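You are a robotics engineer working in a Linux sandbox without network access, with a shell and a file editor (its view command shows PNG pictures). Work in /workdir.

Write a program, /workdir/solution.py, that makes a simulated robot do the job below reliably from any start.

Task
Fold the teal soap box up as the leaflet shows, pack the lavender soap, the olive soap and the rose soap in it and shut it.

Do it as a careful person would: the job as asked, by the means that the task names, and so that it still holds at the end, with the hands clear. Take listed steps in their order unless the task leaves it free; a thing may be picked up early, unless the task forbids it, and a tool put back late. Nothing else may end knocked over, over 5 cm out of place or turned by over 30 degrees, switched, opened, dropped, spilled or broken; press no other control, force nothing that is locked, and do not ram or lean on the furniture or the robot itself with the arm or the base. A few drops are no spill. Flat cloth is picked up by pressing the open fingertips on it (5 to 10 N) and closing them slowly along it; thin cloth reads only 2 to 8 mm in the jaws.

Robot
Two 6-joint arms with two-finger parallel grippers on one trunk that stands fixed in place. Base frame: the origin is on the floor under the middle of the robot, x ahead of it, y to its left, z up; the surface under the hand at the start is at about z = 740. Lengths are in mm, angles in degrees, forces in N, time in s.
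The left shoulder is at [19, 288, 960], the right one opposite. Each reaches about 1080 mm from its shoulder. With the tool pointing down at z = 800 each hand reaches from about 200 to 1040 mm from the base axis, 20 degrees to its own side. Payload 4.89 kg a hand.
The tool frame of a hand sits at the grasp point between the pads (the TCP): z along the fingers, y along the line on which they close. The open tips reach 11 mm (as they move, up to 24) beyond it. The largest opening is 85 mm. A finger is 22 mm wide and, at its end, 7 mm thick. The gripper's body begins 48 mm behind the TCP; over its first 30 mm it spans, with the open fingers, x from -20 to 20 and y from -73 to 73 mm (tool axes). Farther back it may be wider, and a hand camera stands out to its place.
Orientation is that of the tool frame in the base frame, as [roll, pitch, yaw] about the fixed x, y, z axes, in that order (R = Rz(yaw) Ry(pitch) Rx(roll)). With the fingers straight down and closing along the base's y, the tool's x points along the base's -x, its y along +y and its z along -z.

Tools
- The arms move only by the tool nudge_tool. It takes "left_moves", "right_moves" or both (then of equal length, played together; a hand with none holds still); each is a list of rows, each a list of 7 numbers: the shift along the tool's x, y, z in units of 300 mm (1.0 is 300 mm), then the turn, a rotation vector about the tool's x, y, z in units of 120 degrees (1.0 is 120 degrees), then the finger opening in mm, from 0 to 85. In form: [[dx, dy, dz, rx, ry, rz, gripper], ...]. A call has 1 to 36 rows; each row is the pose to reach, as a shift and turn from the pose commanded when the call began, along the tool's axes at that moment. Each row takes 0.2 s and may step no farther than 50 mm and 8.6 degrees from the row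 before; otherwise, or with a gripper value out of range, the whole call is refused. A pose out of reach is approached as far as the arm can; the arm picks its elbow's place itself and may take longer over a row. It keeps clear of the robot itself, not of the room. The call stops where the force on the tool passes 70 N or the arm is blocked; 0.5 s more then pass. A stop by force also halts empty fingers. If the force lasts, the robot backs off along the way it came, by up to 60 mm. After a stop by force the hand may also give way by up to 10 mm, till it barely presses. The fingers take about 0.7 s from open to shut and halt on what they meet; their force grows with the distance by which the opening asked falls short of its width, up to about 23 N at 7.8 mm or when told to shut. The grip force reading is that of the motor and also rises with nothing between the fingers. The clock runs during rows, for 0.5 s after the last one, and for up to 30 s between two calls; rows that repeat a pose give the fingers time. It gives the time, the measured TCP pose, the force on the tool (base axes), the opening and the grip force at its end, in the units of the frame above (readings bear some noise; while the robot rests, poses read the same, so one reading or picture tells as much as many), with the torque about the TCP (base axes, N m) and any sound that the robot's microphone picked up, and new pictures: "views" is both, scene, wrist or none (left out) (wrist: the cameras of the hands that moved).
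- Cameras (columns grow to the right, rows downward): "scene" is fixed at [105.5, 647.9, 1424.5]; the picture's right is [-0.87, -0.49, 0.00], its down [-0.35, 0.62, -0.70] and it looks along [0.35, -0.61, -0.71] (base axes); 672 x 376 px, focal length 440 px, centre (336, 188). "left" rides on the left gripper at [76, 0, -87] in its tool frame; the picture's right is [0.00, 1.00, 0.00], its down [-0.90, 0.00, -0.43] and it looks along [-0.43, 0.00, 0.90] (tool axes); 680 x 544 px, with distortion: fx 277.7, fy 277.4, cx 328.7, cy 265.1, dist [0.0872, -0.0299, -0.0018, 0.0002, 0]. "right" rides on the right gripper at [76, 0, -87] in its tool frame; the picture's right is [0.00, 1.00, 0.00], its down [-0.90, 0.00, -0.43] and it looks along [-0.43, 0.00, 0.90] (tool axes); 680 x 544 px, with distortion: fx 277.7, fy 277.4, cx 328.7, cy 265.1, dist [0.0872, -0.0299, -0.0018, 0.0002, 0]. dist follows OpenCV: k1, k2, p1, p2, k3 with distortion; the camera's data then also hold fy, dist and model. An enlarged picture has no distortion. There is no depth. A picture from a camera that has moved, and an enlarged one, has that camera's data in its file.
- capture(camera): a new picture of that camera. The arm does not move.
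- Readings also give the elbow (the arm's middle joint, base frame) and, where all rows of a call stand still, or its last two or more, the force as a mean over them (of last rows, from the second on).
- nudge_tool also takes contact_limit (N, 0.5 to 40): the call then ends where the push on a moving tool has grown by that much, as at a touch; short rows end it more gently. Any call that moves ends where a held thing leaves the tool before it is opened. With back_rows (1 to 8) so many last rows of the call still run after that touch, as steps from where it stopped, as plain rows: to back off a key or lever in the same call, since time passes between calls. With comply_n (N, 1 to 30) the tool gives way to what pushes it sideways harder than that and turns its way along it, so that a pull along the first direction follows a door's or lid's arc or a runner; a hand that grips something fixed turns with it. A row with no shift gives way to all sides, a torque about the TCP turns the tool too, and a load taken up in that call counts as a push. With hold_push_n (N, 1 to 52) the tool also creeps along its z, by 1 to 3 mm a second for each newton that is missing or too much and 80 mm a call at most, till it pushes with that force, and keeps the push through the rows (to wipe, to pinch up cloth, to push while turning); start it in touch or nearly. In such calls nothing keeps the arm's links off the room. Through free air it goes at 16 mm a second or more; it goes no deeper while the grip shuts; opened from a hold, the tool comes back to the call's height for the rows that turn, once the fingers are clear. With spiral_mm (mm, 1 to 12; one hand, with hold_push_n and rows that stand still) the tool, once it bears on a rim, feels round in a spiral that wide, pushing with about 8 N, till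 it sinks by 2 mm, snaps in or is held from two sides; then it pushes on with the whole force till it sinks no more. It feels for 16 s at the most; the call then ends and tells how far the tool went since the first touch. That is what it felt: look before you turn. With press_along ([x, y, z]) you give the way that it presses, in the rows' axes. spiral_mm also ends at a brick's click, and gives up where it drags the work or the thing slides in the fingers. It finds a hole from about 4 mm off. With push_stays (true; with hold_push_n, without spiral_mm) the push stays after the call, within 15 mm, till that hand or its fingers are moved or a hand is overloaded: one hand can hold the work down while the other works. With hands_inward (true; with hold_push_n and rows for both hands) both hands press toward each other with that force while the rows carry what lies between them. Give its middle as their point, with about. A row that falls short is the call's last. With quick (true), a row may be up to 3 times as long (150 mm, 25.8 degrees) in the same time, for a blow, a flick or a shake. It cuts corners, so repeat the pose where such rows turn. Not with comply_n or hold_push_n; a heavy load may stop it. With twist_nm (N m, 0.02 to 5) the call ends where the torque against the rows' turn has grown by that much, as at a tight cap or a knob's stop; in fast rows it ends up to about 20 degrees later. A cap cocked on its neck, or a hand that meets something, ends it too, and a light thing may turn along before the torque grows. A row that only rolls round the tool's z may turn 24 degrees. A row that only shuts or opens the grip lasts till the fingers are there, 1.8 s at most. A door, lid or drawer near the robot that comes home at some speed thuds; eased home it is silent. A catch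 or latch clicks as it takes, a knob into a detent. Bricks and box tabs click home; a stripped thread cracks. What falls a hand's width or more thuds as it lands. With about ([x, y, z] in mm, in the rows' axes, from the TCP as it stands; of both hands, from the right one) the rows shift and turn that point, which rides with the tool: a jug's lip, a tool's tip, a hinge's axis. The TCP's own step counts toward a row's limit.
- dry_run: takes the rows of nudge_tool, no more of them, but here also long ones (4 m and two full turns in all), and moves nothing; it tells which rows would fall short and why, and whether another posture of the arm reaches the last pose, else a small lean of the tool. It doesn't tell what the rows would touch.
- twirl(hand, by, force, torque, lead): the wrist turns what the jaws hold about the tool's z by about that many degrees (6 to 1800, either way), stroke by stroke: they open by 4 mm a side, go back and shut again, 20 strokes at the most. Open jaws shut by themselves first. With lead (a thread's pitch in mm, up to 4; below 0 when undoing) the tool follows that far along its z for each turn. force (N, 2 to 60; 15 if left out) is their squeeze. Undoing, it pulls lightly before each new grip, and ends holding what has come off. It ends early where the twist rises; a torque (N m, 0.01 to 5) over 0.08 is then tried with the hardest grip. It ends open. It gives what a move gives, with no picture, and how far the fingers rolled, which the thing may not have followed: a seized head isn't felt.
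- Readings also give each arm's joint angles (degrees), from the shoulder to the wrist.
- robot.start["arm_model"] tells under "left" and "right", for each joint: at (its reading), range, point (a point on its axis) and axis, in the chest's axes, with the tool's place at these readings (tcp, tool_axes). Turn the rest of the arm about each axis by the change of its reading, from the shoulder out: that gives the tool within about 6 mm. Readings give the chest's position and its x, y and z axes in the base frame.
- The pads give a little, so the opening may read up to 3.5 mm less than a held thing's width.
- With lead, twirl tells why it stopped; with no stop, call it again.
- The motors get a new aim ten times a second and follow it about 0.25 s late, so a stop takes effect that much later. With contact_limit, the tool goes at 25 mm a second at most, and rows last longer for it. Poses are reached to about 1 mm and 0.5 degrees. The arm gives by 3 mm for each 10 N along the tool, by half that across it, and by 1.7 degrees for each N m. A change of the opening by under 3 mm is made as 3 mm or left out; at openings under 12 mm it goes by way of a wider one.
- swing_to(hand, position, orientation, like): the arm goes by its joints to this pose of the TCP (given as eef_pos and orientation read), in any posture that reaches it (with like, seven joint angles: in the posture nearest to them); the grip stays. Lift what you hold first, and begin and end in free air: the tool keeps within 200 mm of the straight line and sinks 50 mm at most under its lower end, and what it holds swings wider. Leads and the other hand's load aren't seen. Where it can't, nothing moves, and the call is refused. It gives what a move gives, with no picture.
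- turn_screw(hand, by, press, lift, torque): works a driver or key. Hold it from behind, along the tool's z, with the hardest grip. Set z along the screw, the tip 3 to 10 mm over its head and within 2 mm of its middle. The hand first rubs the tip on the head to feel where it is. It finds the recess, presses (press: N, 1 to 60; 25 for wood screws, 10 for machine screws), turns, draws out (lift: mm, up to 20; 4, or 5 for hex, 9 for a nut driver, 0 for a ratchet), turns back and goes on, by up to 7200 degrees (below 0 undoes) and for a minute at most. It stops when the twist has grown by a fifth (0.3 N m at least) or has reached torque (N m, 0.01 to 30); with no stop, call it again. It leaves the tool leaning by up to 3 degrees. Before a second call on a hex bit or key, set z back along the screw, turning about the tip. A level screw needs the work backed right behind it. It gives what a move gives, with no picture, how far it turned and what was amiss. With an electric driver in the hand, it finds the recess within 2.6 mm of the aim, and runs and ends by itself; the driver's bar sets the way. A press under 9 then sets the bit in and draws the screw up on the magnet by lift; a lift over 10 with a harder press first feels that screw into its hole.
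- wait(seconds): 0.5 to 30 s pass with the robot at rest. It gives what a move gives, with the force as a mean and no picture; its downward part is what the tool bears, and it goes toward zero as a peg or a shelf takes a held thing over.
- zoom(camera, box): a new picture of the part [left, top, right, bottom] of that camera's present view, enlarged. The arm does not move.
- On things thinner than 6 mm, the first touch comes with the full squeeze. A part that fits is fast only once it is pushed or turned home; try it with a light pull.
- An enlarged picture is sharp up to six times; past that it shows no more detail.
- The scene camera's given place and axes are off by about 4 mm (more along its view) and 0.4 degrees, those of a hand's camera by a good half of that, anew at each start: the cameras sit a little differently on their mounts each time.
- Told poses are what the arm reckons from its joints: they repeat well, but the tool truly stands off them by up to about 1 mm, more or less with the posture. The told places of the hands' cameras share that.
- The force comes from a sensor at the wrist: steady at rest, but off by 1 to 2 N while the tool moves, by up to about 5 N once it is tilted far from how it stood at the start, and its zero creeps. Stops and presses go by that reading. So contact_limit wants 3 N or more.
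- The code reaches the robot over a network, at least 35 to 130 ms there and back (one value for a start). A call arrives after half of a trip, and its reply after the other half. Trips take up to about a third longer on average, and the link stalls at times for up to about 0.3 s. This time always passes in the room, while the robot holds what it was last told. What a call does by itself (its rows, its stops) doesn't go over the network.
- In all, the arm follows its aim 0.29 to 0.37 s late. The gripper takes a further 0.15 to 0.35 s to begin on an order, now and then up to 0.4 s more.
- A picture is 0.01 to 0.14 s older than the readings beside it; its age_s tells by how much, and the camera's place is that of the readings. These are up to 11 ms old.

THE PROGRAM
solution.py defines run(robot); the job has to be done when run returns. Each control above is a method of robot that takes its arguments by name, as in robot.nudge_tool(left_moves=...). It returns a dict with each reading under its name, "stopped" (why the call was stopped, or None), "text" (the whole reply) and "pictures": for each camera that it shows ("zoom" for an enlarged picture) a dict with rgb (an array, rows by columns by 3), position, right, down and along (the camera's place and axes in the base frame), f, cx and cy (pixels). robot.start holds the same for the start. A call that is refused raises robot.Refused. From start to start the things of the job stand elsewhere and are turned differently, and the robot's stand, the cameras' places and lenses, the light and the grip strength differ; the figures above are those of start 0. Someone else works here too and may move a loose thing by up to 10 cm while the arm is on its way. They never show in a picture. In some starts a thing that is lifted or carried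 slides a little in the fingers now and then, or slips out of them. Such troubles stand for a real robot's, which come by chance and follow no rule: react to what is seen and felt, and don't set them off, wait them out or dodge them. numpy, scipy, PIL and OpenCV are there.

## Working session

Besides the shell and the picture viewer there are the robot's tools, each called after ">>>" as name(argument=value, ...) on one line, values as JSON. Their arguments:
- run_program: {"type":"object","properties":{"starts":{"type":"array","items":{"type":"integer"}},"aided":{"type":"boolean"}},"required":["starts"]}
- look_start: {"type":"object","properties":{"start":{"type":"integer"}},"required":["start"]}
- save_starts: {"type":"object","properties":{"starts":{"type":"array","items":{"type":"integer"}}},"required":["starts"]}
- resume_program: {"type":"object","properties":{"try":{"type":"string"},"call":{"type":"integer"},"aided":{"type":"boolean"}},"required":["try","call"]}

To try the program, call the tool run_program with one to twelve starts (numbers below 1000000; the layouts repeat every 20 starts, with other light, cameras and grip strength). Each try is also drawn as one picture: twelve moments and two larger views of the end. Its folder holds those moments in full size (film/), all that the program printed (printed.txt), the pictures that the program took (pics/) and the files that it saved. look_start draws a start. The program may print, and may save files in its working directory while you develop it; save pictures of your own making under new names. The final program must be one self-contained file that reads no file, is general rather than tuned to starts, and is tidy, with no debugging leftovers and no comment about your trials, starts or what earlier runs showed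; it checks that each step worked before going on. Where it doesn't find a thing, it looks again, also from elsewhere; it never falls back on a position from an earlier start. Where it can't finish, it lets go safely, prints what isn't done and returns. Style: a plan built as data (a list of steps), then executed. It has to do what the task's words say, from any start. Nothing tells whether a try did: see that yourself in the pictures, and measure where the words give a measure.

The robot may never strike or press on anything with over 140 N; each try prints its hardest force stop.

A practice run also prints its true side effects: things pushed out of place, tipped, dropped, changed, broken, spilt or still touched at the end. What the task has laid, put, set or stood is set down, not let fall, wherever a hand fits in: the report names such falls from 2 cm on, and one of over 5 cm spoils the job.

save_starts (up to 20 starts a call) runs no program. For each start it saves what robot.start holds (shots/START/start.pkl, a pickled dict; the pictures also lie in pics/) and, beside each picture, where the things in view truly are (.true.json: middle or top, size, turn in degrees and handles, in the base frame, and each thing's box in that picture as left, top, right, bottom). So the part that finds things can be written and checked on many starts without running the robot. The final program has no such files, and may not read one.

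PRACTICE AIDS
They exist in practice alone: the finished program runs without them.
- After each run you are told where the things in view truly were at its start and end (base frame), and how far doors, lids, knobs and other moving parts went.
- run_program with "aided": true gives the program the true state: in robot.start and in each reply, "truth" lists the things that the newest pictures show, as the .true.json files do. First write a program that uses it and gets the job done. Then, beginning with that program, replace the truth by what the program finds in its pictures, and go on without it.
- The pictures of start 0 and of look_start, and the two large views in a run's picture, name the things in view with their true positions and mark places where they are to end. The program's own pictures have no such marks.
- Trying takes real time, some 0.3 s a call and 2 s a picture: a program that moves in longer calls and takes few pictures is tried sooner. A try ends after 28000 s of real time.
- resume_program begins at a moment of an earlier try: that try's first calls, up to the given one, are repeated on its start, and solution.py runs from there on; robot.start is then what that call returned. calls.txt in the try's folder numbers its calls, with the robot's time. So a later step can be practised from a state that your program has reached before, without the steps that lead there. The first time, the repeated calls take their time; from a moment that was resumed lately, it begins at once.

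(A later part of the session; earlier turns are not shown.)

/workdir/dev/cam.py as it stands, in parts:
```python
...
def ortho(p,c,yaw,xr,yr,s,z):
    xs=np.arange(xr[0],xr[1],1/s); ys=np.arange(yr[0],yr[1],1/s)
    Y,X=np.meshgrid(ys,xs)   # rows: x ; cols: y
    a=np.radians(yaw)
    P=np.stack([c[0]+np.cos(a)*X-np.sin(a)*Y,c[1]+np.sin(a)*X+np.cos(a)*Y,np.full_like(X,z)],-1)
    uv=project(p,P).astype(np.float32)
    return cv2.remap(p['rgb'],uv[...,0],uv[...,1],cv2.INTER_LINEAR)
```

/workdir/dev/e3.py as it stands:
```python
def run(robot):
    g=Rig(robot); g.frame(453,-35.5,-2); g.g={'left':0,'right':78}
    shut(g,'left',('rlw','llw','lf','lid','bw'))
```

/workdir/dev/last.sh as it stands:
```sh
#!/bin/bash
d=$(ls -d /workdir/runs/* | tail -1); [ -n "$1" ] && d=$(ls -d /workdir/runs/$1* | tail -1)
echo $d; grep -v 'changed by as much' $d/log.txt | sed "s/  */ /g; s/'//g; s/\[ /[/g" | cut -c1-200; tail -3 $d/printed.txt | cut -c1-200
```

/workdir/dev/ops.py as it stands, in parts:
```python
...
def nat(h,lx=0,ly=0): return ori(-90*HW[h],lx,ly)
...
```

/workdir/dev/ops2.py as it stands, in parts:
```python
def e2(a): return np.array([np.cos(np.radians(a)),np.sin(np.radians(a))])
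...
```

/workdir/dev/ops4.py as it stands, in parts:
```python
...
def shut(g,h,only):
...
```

```bash
cd /workdir; dev/last.sh
```

```text
/workdir/runs/025_start10
top t589 l tip[-0.2 205.5 78.5] F[1. 0.5 -0.4] r tip[-0.3 -61.4 54.5] F[-4.1 -0.1 18.3]
E45 t600 l tip[-0.4 46.1 79.8] F[1.2 3.3 1.9] r tip[-0.1 -61.5 54.4] F[-4.3 -0.1 21. ]
 {lid: 41.8, bw: 90.6, lf: 45.8, llw: 89.9, rlw: 91.3} ([453.0, -36.0, 741.0], -2.0, 0)
28 t605 l tip[0. 26.9 75.5] F[1.3 2.7 0.8] r tip[0.6 -125.5 86.3] F[-1.4 0.5 -0.7]
 {lid: 48.0, bw: 90.6, lf: 45.8, llw: 89.9, rlw: 91.3} ([453.0, -52.0, 741.0], -2.0, 0)
f t610 l tip[-0. 27.2 75.4] F[1.1 3.4 0.1] r tip[0.6 -67.5 62.1] F[-1.5 -2.9 1.1]
 {lid: 48.8, lf: 117.8, bw: 90.0, llw: 89.9, rlw: 91.3} ([453.0, -52.0, 741.0], -2.0, 0)
19 t613 l tip[-0.1 25.3 71.4] F[0. 10.7 6.7] r tip[0.9 -70.9 50. ] F[-1.8 -9.7 0.9]
 {lf: 116.7, lid: 58.1, bw: 86.9, llw: 89.9, rlw: 91.3} ([453.0, -52.0, 741.0], -2.0, 0)
13 t615 l tip[0.2 24. 70.8] F[-4.7 14.5 19.7] r tip[1.1 -72.3 49. ] F[-0.5 -12.4 -0.6]
 {lf: 116.6, lid: 57.3, bw: 88.1, llw: 89.9, rlw: 91.3} ([453.0, -52.0, 741.0], -2.0, 0)
9 t617 l tip[0.3 23.1 70.6] F[-4.5 17.2 25. ] r tip[1.1 -73. 48.3] F[0.8 -14.8 -0.6]
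 {lf: 118.6, lid: 56.9, bw: 88.9, llw: 89.9, rlw: 91.3} ([453.0, -52.0, 741.0], -2.0, 0)
 {lid: 72.3, bw: 90.6, lf: 67.9, llw: 89.9, rlw: 91.3} ([453.0, -52.0, 741.0], -2.0, 0)
4 t623 l tip[-0.1 16.2 57.6] F[1.2 3. 4.4] r tip[0.6 -129.3 120.8] F[-0.9 0.3 -1. ]
 {lid: 80.2, bw: 90.6, lf: 63.6, llw: 89.9, rlw: 91.3} ([453.0, -53.0, 741.0], -2.0, 0)
0 t625 l tip[-0.1 15. 56.1] F[-0.7 4.6 9.9] r tip[0.5 -129.3 120.8] F[-0.9 0.3 -1. ]
 {lid: 83.1, bw: 90.6, lf: 51.7, llw: 89.9, rlw: 91.3} ([453.0, -54.0, 741.0], -2.0, 0)
-4 t627 l tip[-0.1 14.7 54.9] F[-2.2 5.5 17.1] r tip[0.4 -129.3 120.9] F[-0.9 0.3 -1. ]
 {lid: 84.6, bw: 90.7, lf: 42.1, llw: 89.9, rlw: 91.3} ([453.0, -54.0, 741.0], -2.0, 0)
 {lid: 66.9, bw: 90.5, lf: 54.0, llw: 89.9, rlw: 91.3} ([453.0, -54.0, 741.0], -2.0, 0)
 {lf: 54.7, lid: 52.4, llw: 89.9, rlw: 91.3, bw: 56.1} ([453.0, -54.0, 741.0], -2.0, 0)
 {lf: 55.2, lid: 52.4, llw: 89.9, rlw: 91.3, bw: 56.0} ([453.0, -54.0, 741.0], -2.0, 0)
 {lf: 55.4, lid: 52.4, llw: 89.9, rlw: 91.3, bw: 56.0} ([453.0, -54.0, 741.0], -2.0, 0)
 {lf: 55.4, lid: 52.4, llw: 89.9, rlw: 91.3, bw: 56.0} ([453.0, -54.0, 741.0], -2.0, 0)
```

```bash
cd /workdir
cat >> dev/ops4.py <<'EOF'
def lidpt(D,E,d,lean,h='left'):
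    psi=D+E; n=e2(psi-90); ax=e2(90-lean); x=e2(-lean)
    up=1.4+4+7*abs(x@n)-4*(ax@n)
    P=np.array([71.5,1.4])+45.2*e2(D)+d*e2(psi)+up*n
    return (np.array([0,*P]),nat(h,0,lean),0)
EOF
sed -i 's/for k in range(3): g.r=g.robot.wait(seconds=30)/for k in range(2): g.r=g.robot.wait(seconds=30)/; s/P(D,3,112) for D in np.linspace(38,90,7)\]+\[P(90,10,112)/P(D,3,105) for D in np.linspace(38,90,7)]+[P(90,10,105)/' dev/ops4.py
dev/mk.sh dev/lib0.py dev/ops.py dev/ops2.py dev/ops3.py dev/ops4.py dev/e3.py; python3 -m py_compile solution.py
```

```text
(no output)
```

>>> resume_program(try="023_start10", call=218, aided=true)

```text
start 10: the program ran to its end; ended at 694 s after 33 calls; force stops 0; side effects: none; picture: runs/026_start10/film.png
truly, at the start (base frame, mm): teal soap box middle [445.0, -35.0, 741.0], turned 0.0 degrees; lavender soap middle [360.0, -290.0, 749.0], turned 50.0 degrees; teal soap box inside top [445.0, -33.0, 743.0], turned 0.0 degrees; olive soap middle [611.0, -320.0, 749.0], turned 108.0 degrees; rose soap middle [611.0, -222.0, 749.0], turned -158.0 degrees; teal soap box right back ear middle [570.0, 58.0, 741.0], turned to 0.0 degrees (shut 90.0, open 0.0); box leaflet middle [745.0, 173.0, 873.0], turned -97.0 degrees; teal soap box right lid wing middle [561.0, 151.0, 741.0], turned to 0.0 degrees (shut 90.0, open 0.0); teal soap box right side middle [570.0, -36.0, 741.0], turned to 0.0 degrees (shut 90.0, open 0.0); teal soap box back wall middle [446.0, 60.0, 741.0], turned to -0.0 degrees (shut 90.0, open 0.0); teal soap box lid middle [447.0, 149.0, 741.0], turned to -0.0 degrees (shut 90.0, open 0.0); teal soap box lid flap middle [448.0, 233.0, 741.0], turned to 0.0 degrees (shut 90.0, open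 0.0); teal soap box right front ear middle [569.0, -132.0, 741.0], turned to -0.0 degrees (shut 90.0, open 0.0); teal soap box front wall middle [445.0, -129.0, 741.0], turned to -0.0 degrees (shut 90.0, open 0.0); teal soap box left back ear middle [322.0, 60.0, 741.0], turned to 0.0 degrees (shut 90.0, open 0.0); teal soap box left lid wing middle [333.0, 152.0, 741.0], turned to 0.0 degrees (shut 90.0, open 0.0)
truly, at the end (base frame, mm): teal soap box middle [454.0, -39.0, 741.0], turned -2.0 degrees; teal soap box wall top middle [451.0, -107.0, 787.0], turned to 84.8 degrees (shut 90.0, open 0.0); teal soap box front wall middle [451.0, -111.0, 764.0], turned to 89.4 degrees (shut 90.0, open 0.0); teal soap box inner wall middle [451.0, -104.0, 765.0], turned to 94.3 degrees (shut 90.0, open 0.0); teal soap box lid flap middle [452.0, -100.0, 763.0], turned to 87.9 degrees (shut 90.0, open 0.0); teal soap box lid middle [454.0, -34.0, 784.0], turned to 92.3 degrees (shut 90.0, open 0.0); teal soap box back wall middle [456.0, 33.0, 764.0], turned to 90.0 degrees (shut 90.0, open 0.0); teal soap box left lid wing middle [357.0, -33.0, 767.0], turned to 89.9 degrees (shut 90.0, open 0.0); teal soap box right lid wing middle [550.0, -39.0, 767.0], turned to 91.3 degrees (shut 90.0, open 0.0); teal soap box left side middle [352.0, -35.0, 764.0], turned to 89.4 degrees (shut 90.0, open 0.0); teal soap box right side middle [555.0, -42.0, 764.0], turned to 89.3 degrees (shut 90.0, open 0.0); box leaflet middle [748.0, 173.0, 873.0], turned -97.0 degrees
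truly, parts that move: teal soap box right back ear turns from 90 (shut) to 0 (open) degrees: 0 at the start, 0 to 90.2 on the way, 89.9 at the end; teal soap box right lid wing turns from 90 (shut) to 0 (open) degrees: 0 at the start, 0 to 91.3 on the way, 91.3 at the end; teal soap box right side turns from 90 (shut) to 0 (open) degrees: 0 at the start, 0 to 89.3 on the way, 89.3 at the end; teal soap box back wall turns from 90 (shut) to 0 (open) degrees: -0 at the start, -0 to 90.6 on the way, 90 at the end; teal soap box lid turns from 90 (shut) to 0 (open) degrees: -0 at the start, -0 to 92.3 on the way, 92.3 at the end; teal soap box lid flap turns from 90 (shut) to 0 (open) degrees: 0 at the start, 0 to 106.2 on the way, 87.9 at the end; teal soap box right front ear turns from 90 (shut) to 0 (open) degrees: -0 at the start, -0 to -0 on the way, -0 at the end; teal soap box front wall turns from 90 (shut) to 0 (open) degrees: -0 at the start, -0 to 89.4 on the way, 89.4 at the end
```

```bash
cd /workdir; dev/last.sh
```

```text
/workdir/runs/026_start10
top t589 l tip[-0.2 205.5 78.5] F[1.2 0.1 -0.4] r tip[-0.2 -61.3 54.4] F[-4.1 -0.3 18.1]
E45 t600 l tip[-0.4 40.4 85.1] F[2.3 2.5 2.3] r tip[-0.1 -61.4 54.3] F[-4.2 -0.3 20.9]
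 {lid: 42.4, lf: 45.8, bw: 90.6, llw: 89.9, rlw: 91.3} ([453.0, -36.0, 741.0], -2.0, 0)
28 t605 l tip[0.5 33.3 73. ] F[0.4 1.2 1.9] r tip[0.2 -124.5 85.6] F[-1.3 0.4 -0.8]
 {lid: 55.9, bw: 90.6, lf: 45.8, llw: 89.9, rlw: 91.3} ([453.0, -36.0, 741.0], -2.0, 0)
f t609 l tip[-0. 33.6 72.5] F[1.3 3.7 1.4] r tip[0.2 -66.3 61.4] F[-0.7 -3.6 -0.1]
 {lf: 102.5, lid: 56.7, bw: 90.1, llw: 89.9, rlw: 91.3} ([453.0, -36.0, 741.0], -2.0, 0)
19 t612 l tip[-0.1 30.7 68.8] F[-1.1 5.4 8.7] r tip[-0.2 -69.3 48.5] F[-0.7 -2.2 -0.6]
 {lf: 103.8, lid: 62.2, bw: 90.6, llw: 89.9, rlw: 91.3} ([453.0, -36.0, 741.0], -2.0, 0)
13 t614 l tip[0. 29.3 65.4] F[-0.6 5.5 10.7] r tip[-0.3 -69.7 48.4] F[-1.2 -3.1 -0.8]
 {lf: 106.2, lid: 68.0, bw: 90.6, llw: 89.9, rlw: 91.3} ([453.0, -36.0, 741.0], -2.0, 0)
9 t616 l tip[0. 29. 64.7] F[-3.5 8.7 16.3] r tip[-0.2 -70.1 48.2] F[-1. -5. -0.6]
 {lf: 105.7, lid: 69.0, bw: 90.6, llw: 89.9, rlw: 91.3} ([454.0, -37.0, 741.0], -2.0, 0)
 {lid: 75.3, bw: 90.6, lf: 97.2, llw: 89.9, rlw: 91.3} ([454.0, -37.0, 741.0], -2.0, 0)
4 t622 l tip[0.1 24.4 57. ] F[0.7 2.5 4.5] r tip[0.6 -129.2 120.2] F[-0.6 0.4 -1.1]
 {lid: 83.3, bw: 90.6, lf: 95.2, llw: 89.9, rlw: 91.3} ([454.0, -39.0, 741.0], -2.0, 0)
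0 t624 l tip[-0. 22.3 54.2] F[0.6 2.7 4.5] r tip[0.6 -129.2 120.2] F[-0.6 0.4 -1.1]
 {lid: 87.8, bw: 90.6, lf: 92.2, llw: 89.9, rlw: 91.3} ([454.0, -39.0, 741.0], -2.0, 0)
-4 t626 l tip[-0. 21.7 51.5] F[0.2 1.4 6.8] r tip[0.6 -129.2 120.2] F[-0.7 0.4 -1.2]
 {lid: 91.8, bw: 90.5, lf: 88.6, llw: 89.9, rlw: 91.3} ([454.0, -39.0, 741.0], -2.0, 0)
 {lid: 92.3, bw: 90.0, lf: 87.9, llw: 89.9, rlw: 91.3} ([454.0, -39.0, 741.0], -2.0, 0)
 {lf: 87.9, lid: 92.3, bw: 90.0, llw: 89.9, rlw: 91.3} ([454.0, -39.0, 741.0], -2.0, 0)
 {lf: 87.9, lid: 92.3, bw: 90.0, llw: 89.9, rlw: 91.3} ([454.0, -39.0, 741.0], -2.0, 0)
 {lf: 87.9, lid: 92.3, bw: 90.0, llw: 89.9, rlw: 91.3} ([454.0, -39.0, 741.0], -2.0, 0)
```

```bash
cd /workdir
python3 -c "
from PIL import Image
im=Image.open('runs/026_start10/film.png'); im.crop((0,600,1280,1000)).save('/tmp/a.png')"
```

```text
(no output)
```

View /tmp/a.png

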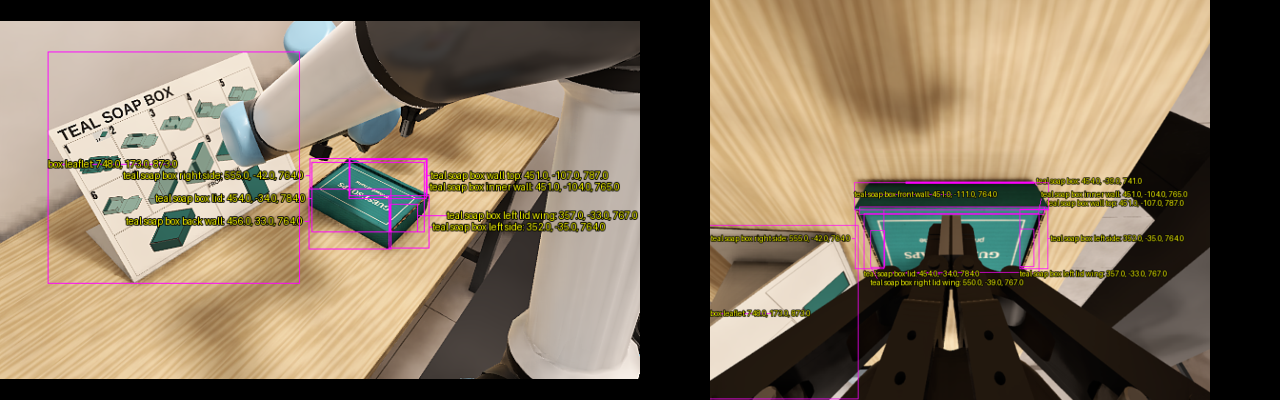

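```bash
cd /workdir; cat > dev/lay.py <<'EOF'
import json,glob,numpy as np
def truth(s):
    T={}
    for f in glob.glob(f'/workdir/shots/{s}/pics/*.true.json'):
        d=json.load(open(f)); d=d if isinstance(d,list) else d.get('things',d)
        for t in d: T[t['name']]=t
    return T
def boxpose(T):
    b=T['teal soap box']
    ax=[np.array(t['axis']) for n,t in T.items() if n[14:] in('back wall','lid','lid flap')]+[-np.array(t['axis']) for n,t in T.items() if n[14:] in('front wall','inner wall','wall top')]
    return b['centre'][0],b['centre'][1],np.degrees(np.arctan2(ax[0][1],ax[0][0]))
HALF=[(0,-167),(39,-167),(39,-170),(73,-170),(73,-167),(95.7,-167),(95.7,-123),(98.7,-123),(98.7,-116.6),(101.5,-116.6),(101.5,-70),(104,-70),(104,-127),(144.5,-127),(146.5,-68.5),(146.5,68.5),(144.5,100),(134.5,120),(104,120),(104,70),(101.5,70),(101.5,116.7),(97,116.7),(97,122.7),(133.6,163),(133.6,228.3),(97,242.7),(97,249.7),(91.6,249.7),(80.3,286),(0,286)]
OUT=np.array(HALF+[(-x,y) for x,y in HALF[::-1]])
def place(P,x,y,a):
    a=np.radians(a); return np.asarray(P)@np.array([[np.cos(a),np.sin(a)],[-np.sin(a),np.cos(a)]])+[x,y]
def rect(t,d=0):
    w,h=t['size'][0]/2+d,t['size'][1]/2+d
    return place([(-w,-h),(w,-h),(w,h),(-w,h)],*t['centre'][:2],t['yaw'])
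if __name__=='__main__':
    import cv2
    S=.25; W,H=300,200; im=np.full((H*5,W*4,3),255,np.uint8)
    for s in range(20):
        T=truth(s); ox,oy=(s%4)*W,(s//4)*H
        px=lambda P:np.int32(np.stack([ox+(700-P[:,1])*S,oy+(1000-P[:,0])*S],1))
        cv2.rectangle(im,(ox,oy),(ox+W,oy+H),(0,0,0),1)
        cv2.polylines(im,[px(np.array([[245,-500],[245,700]]))],False,(0,0,200),1)
        cv2.polylines(im,[px(np.array([[200,0],[1000,0]]))],False,(200,200,200),1)
        b=boxpose(T); cv2.fillPoly(im,[px(place(OUT,*b))],(140,140,0))
        for n,t in T.items():
            if n.endswith('soap'): cv2.fillPoly(im,[px(rect(t))],(180,60,200))
            elif not n.startswith('teal'): cv2.polylines(im,[px(rect(t))],True,(0,0,0),1)
        cv2.putText(im,'%d: %d %d %d'%(s,*b),(ox+3,oy+14),0,.45,(0,0,0))
        L=T.get('box leaflet'); print(s,np.round(b),L and (L['centre'][:2],L['yaw'],L['size']),[n for n in T if not n.startswith('teal') and not n.endswith('soap') and n!='box leaflet'],sum(n.endswith('soap') for n in T))
    cv2.imwrite('/tmp/a.png',im)
EOF
python3 dev/lay.py
```

```text
0 [487.  75.  23.] ([796.0, 81.0], -85.0, [420.0, 193.0, 265.0]) [] 3
1 [602. 139.  -2.] ([906.0, 167.0], -87.0, [420.0, 193.0, 265.0]) [] 3
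2 [582. 191. -32.] None [] 3
3 [534.  33.  22.] None [] 3
4 [401.  91.  24.] ([779.0, 130.0], -110.0, [420.0, 193.0, 265.0]) [] 3
5 [533.  91.   6.] ([860.0, 64.0], -104.0, [420.0, 193.0, 265.0]) [] 3
6 [522.  85. -18.] ([828.0, 243.0], -103.0, [420.0, 193.0, 265.0]) [] 3
7 [501.  14. -14.] None [] 3
8 [512. 172.  28.] ([901.0, 92.0], -108.0, [420.0, 193.0, 265.0]) [] 3
9 [447.  84. -19.] ([904.0, 2.0], -90.0, [420.0, 193.0, 265.0]) [] 3
10 [445. -35.  -1.] ([745.0, 173.0], -97.0, [420.0, 193.0, 265.0]) [] 3
11 [444. 170.   0.] ([767.0, 224.0], -74.0, [420.0, 193.0, 265.0]) [] 3
12 [521. 120.   9.] None [] 3
13 [361. 157. -19.] ([724.0, 51.0], -88.0, [420.0, 193.0, 265.0]) [] 3
14 [576.  82.  -3.] None [] 3
15 [475. 259.  14.] ([785.0, 103.0], -107.0, [420.0, 193.0, 265.0]) [] 3
16 [512.  34.  -4.] ([832.0, 44.0], -85.0, [420.0, 193.0, 265.0]) [] 3
17 [518. 233.  31.] None [] 3
18 [414.  82.  -7.] ([743.0, 143.0], -100.0, [420.0, 193.0, 265.0]) [] 3
19 [449. 138.  19.] ([789.0, 78.0], -95.0, [420.0, 193.0, 265.0]) [] 3
```

View /tmp/a.png

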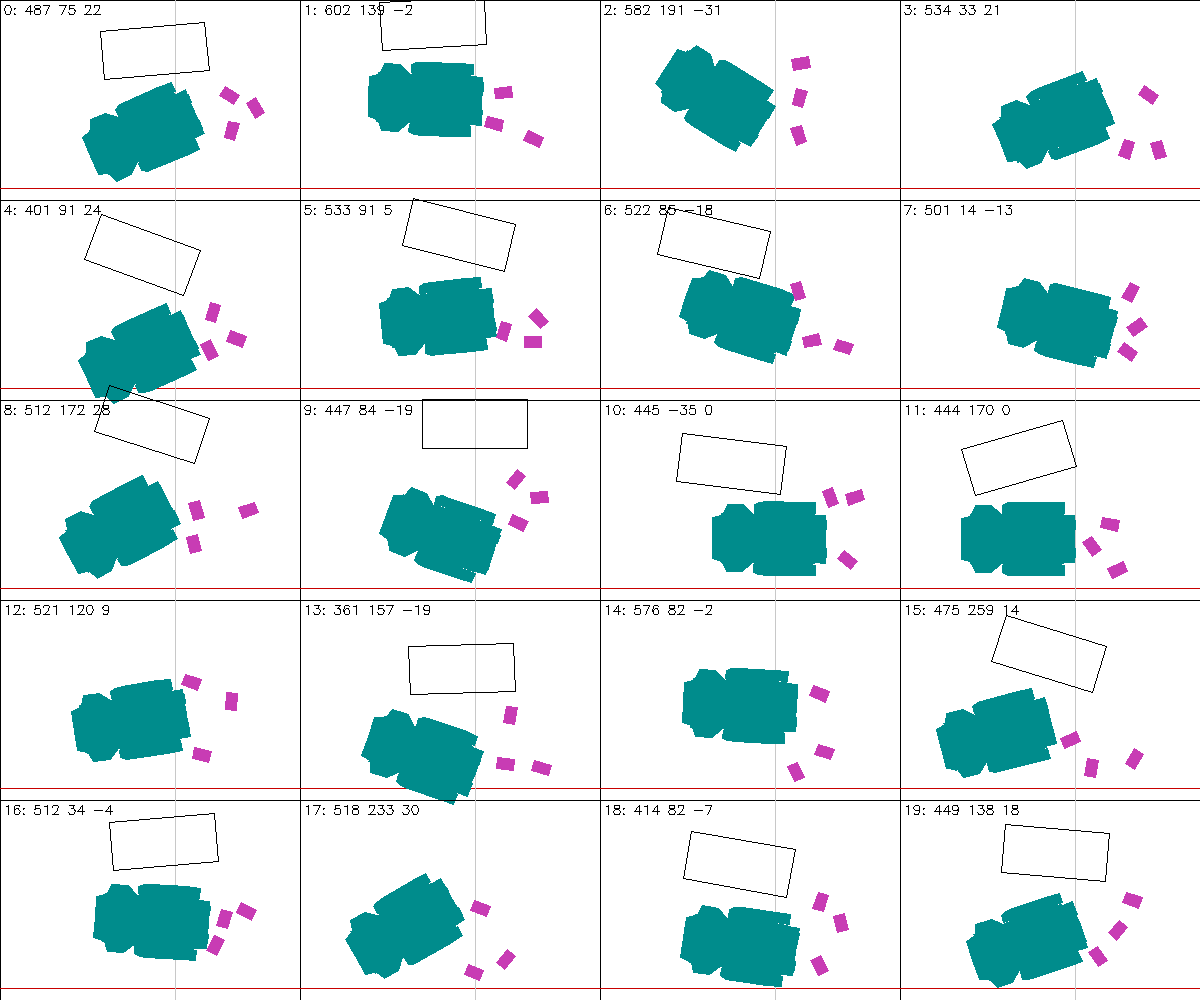

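```bash
cd /workdir; cat > dev/t1.py <<'EOF'
import pickle,sys,cv2,numpy as np
sys.path.insert(0,'dev'); from cam import *
rows=[]
for s in (4,13,18,2,17,9):
    d=pickle.load(open(f'shots/{s}/start.pkl','rb')); r=[]
    for c in('scene','left','right'):
        o=ortho(d['pictures'][c],(0,0),0,(100,1000),(-600,700),.3,740)[::-1,::-1].copy()
        cv2.line(o,(0,int((1000-245)*.3)),(30,int((1000-245)*.3)),(255,0,0),1); r.append(o)
    rows.append(np.hstack(r)[40:])
cv2.imwrite('/tmp/a.png',np.vstack(rows)[...,::-1])
for s in range(20):
    d=pickle.load(open(f'shots/{s}/start.pkl','rb')); print(s,d['left_eef_pos'],d['right_eef_pos'],d['chest position'])
EOF
python3 dev/t1.py
```

```text
0 [545.8, 128.1, 1015.0] [594.7, -386.0, 1050.6] [0.2, -0.1, 960.0]
1 [682.7, 306.6, 999.0] [561.8, -242.8, 1077.5] [0.1, 0.1, 960.1]
2 [523.5, 201.0, 1044.8] [538.1, -156.6, 1065.2] [0.1, -0.0, 960.0]
3 [555.5, 75.4, 1058.5] [549.5, -397.6, 981.0] [-0.0, -0.1, 960.0]
4 [536.1, 163.7, 998.8] [569.8, -373.6, 1051.5] [0.0, -0.0, 960.0]
5 [626.0, 151.4, 1044.9] [575.9, -385.0, 1044.9] [0.3, -0.1, 960.0]
6 [646.2, 201.4, 1070.4] [656.1, -349.3, 1076.3] [0.2, -0.1, 960.0]
7 [555.9, 70.4, 1067.3] [536.7, -332.8, 999.0] [0.1, 0.2, 959.9]
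8 [624.0, 238.3, 997.1] [670.1, -322.4, 981.1] [0.1, 0.1, 960.1]
9 [631.9, 145.7, 1009.9] [529.2, -367.5, 1074.6] [0.1, -0.0, 960.0]
10 [556.3, 70.2, 1021.3] [535.3, -482.8, 1018.0] [0.0, -0.0, 960.3]
11 [620.5, 261.3, 1007.5] [538.3, -157.9, 1038.0] [0.0, 0.2, 960.2]
12 [508.3, 237.0, 1026.5] [571.6, -269.4, 1023.1] [-0.1, 0.1, 960.0]
13 [617.9, 245.6, 1043.5] [597.6, -310.3, 1028.1] [0.0, 0.0, 960.1]
14 [568.4, 172.5, 1000.8] [559.6, -279.8, 1013.3] [-0.0, -0.0, 960.1]
15 [594.1, 431.2, 978.9] [556.4, -64.2, 1021.9] [-0.0, -0.0, 960.0]
16 [617.4, 140.9, 1036.7] [554.0, -347.6, 1049.5] [-0.0, 0.1, 960.1]
17 [502.7, 331.0, 1014.3] [544.8, -133.0, 1070.0] [-0.0, -0.1, 959.8]
18 [669.1, 151.1, 997.6] [590.2, -398.6, 990.8] [-0.1, -0.1, 960.1]
19 [523.8, 199.3, 1010.3] [598.3, -264.3, 990.8] [-0.1, -0.1, 960.1]
```

View /tmp/a.png

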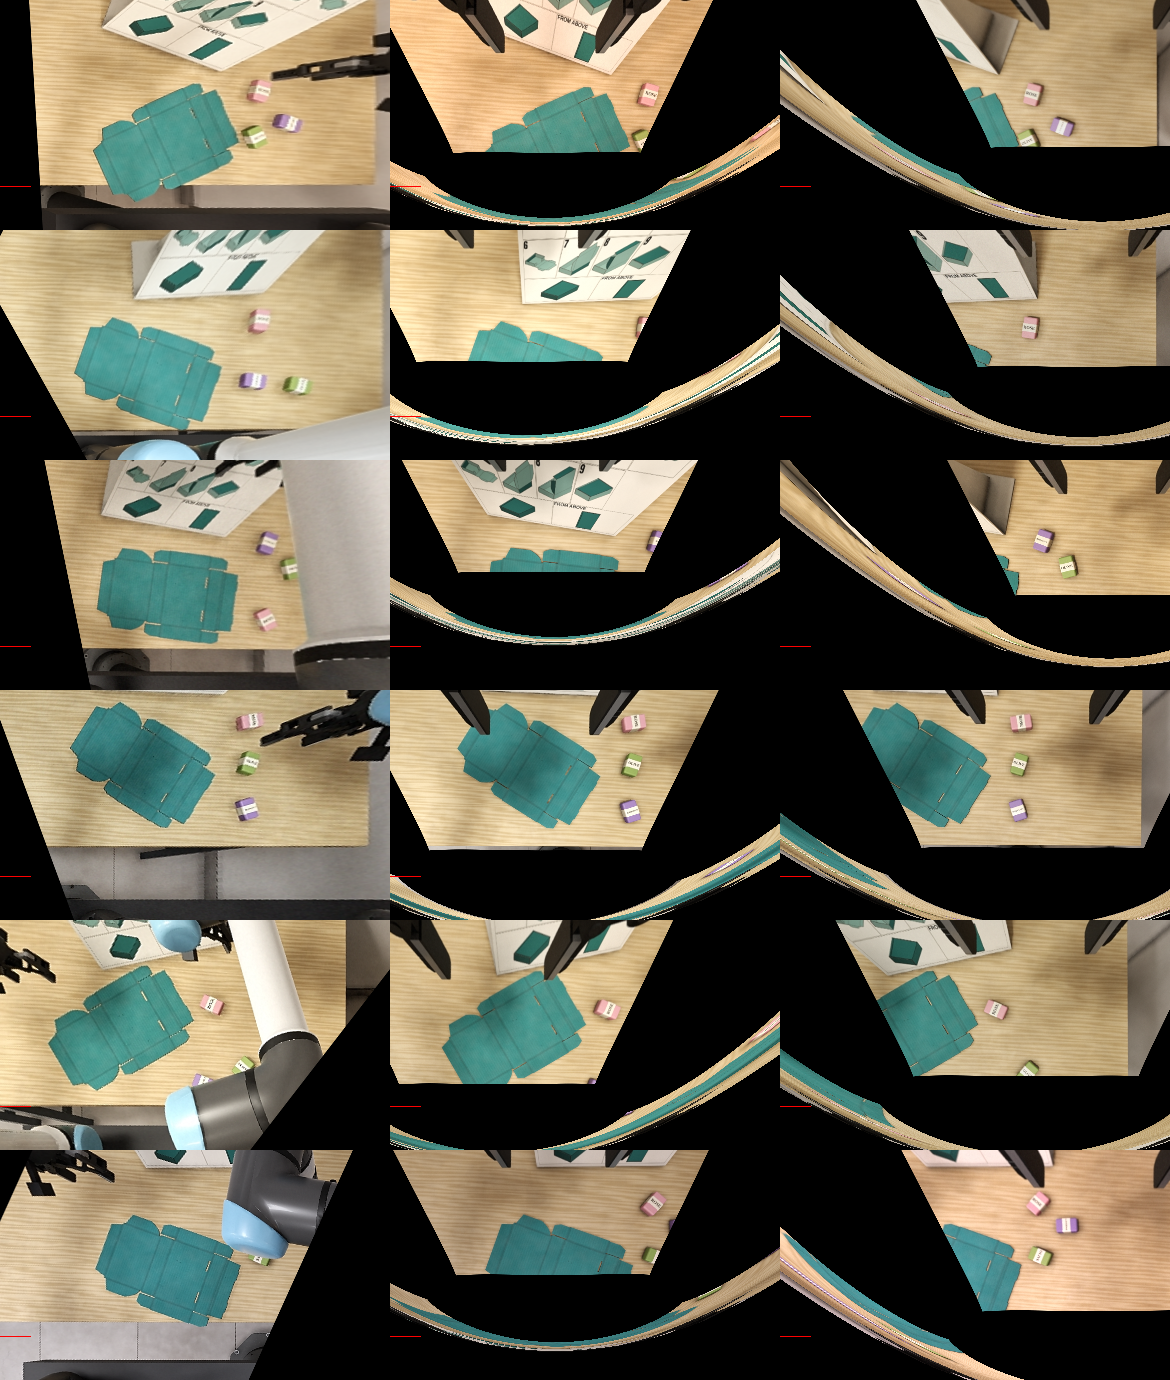

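```bash
cd /workdir; ls; ls dev runs; cat dev/lib0.py
```

```text
__pycache__
dev
pics
runs
shots
solution.py
start0
dev:
cam.py
e1.py
e2.py
e3.py
last.sh
lay.py
lib0.py
mk.sh
ops.py
ops2.py
ops3.py
ops4.py
t1.py

runs:
002_start10
003_start10
004_start10
005_start10
006_start10
007_start10
008_start10
009_start10
010_start10
011_start10
012_start10
013_start10
014_start10
015_start10
016_start10
017_start10
018_start10
019_start10
020_start10
021_start10
022_start10
023_start10
024_start10
025_start10
026_start10
import numpy as np, pickle
from scipy.spatial.transform import Rotation as Rot
np.set_printoptions(precision=1,suppress=True,linewidth=200)
LOG=open('log.txt','w')
def log(*a):
    print(*a,file=LOG,flush=True)
DOWN=np.diag([-1.,1,-1])
def rot(ax,deg): return Rot.from_euler(ax,deg,degrees=True).as_matrix()
def reach(g): return 24.3-57.15+np.sqrt(57.15**2-(g/2-5.5)**2)
def ori(spin=0,lx=0,ly=0):
    """hand leans (its body goes) toward +X by lx, toward +Y by ly"""
    return rot('x',-ly)@rot('y',lx)@rot('z',spin)@DOWN
class Rig:
    def __init__(s,robot):
        s.robot=robot; s.r=robot.start
        s.cmd={h:s.meas(h) for h in('left','right')}
        s.g={h:min(85.,max(0.,s.r[h+'_gripper_width'])) for h in s.cmd}
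        s.o=np.zeros(3); s.B=np.eye(3)
    def meas(s,h):
        return np.array(s.r[h+'_eef_pos'],float), Rot.from_euler('xyz',s.r[h+'_orientation'],degrees=True).as_matrix()
    def frame(s,x,y,yaw,z=740.):
        s.o=np.array([x,y,z],float); s.B=rot('z',yaw)
    def tip(s,h,cmd=False):
        p,R=s.cmd[h] if cmd else s.meas(h)
        return s.B.T@(p+R[:,2]*reach(s.g[h])-s.o)
    def R(s,h): return s.B.T@s.cmd[h][1]
    def F(s,h): return s.B.T@np.array(s.r.get(h+'_mean force') or s.r[h+'_contact_force'])
    def go(s,left=None,right=None,step=25,turn=6,hold=0,**kw):
        """waypoints: (tip, R or None, g or None)"""
        W={h:w for h,w in(('left',left),('right',right)) if w}
        K={}
        for h,w in W.items():
            p,R=s.cmd[h]; g=s.g[h]; K[h]=[(p,R,g)]
            for q in w:
                q=tuple(q)+(None,)*(3-len(q))
                if q[1] is not None: R=s.B@q[1]
                if q[2] is not None: g=q[2]
                if q[0] is not None: p=s.o+s.B@np.array(q[0],float)-R[:,2]*reach(g)
                K[h].append((p,R,g))
        m=max(len(k) for k in K.values())
        for h in K: K[h]+=[K[h][-1]]*(m-len(K[h]))
        P={h:[] for h in K}
        for i in range(1,m):
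            n=1
            for h,k in K.items():
                n=max(n,int(np.ceil(np.linalg.norm(k[i][0]-k[i-1][0])/step)),int(np.ceil(np.degrees(Rot.from_matrix(k[i-1][1].T@k[i][1]).magnitude())/turn)))
            for h,k in K.items():
                w=Rot.from_matrix(k[i-1][1].T@k[i][1]).as_rotvec()
                for j in range(1,n+1):
                    t=j/n
                    P[h].append((k[i-1][0]*(1-t)+k[i][0]*t,k[i-1][1]@Rot.from_rotvec(w*t).as_matrix(),k[i][2]))
        for h in P: P[h]+=[P[h][-1]]*hold
        N=len(next(iter(P.values())))
        a=0
        while a<N:
            b=min(N,a+(36 if turn<3 else 24)); args={}
            for h in P:
                p0,R0=s.cmd[h]
                args[h+'_moves']=[[*map(float,R0.T@(p-p0)/300),*map(float,Rot.from_matrix(R0.T@R).as_rotvec(degrees=True)/120),float(g)] for p,R,g in P[h][a:b]]
            k2=dict(kw)
            if b<N: k2.pop('views',None)
            s.r=s.robot.nudge_tool(**args,**k2)
            for h in P: s.cmd[h]=P[h][b-1][:2]; s.g[h]=P[h][b-1][2]
            extra=[l for l in s.r['text'].split('\n') if not l.startswith(('clock','left_','right_','chest','left joints','right joints','stops so far','stopped'))]
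            if extra: log('   text:',extra)
            if s.r['stopped'] or 'hold_push_n' in kw or 'comply_n' in kw:
                if s.r['stopped']: log('   stopped:',s.r['stopped'])
                for h in P: s.cmd[h]=s.meas(h)
                if s.r['stopped']: break
            a=b
        return s.r['stopped']
    def show(s,tag=''):
        log(tag,'t%.0f'%s.r['clock'],*['%s tip%s F%s'%(h[0],s.tip(h),s.F(h)) for h in('left','right')])
    def truth(s,cams=('scene',),only=None):
        T={}
        for c in cams:
            r=s.robot.capture(camera=c)
            for t in r.get('truth',[]): T[t['name']]=t
        A={''.join(w[0] for w in n[14:].split())+('' if n[14:]!='lid' else 'id'):t['now'] for n,t in T.items() if 'now' in t}
        b=T.get('teal soap box')
        log('      ',{k:v for k,v in A.items() if (only is None and abs(v)>0.5) or (only and k in only)},b and (b['centre'],b['yaw'],b['tilt']))
        return T
    def press(s,h,n,d=(0,0,-1),stays=True,rows=8):
        a=[float(v) for v in s.R(h).T@np.array(d,float)]
        s.go(**{h:[(None,)]},hold=rows,hold_push_n=n,push_stays=stays,press_along=a)
```

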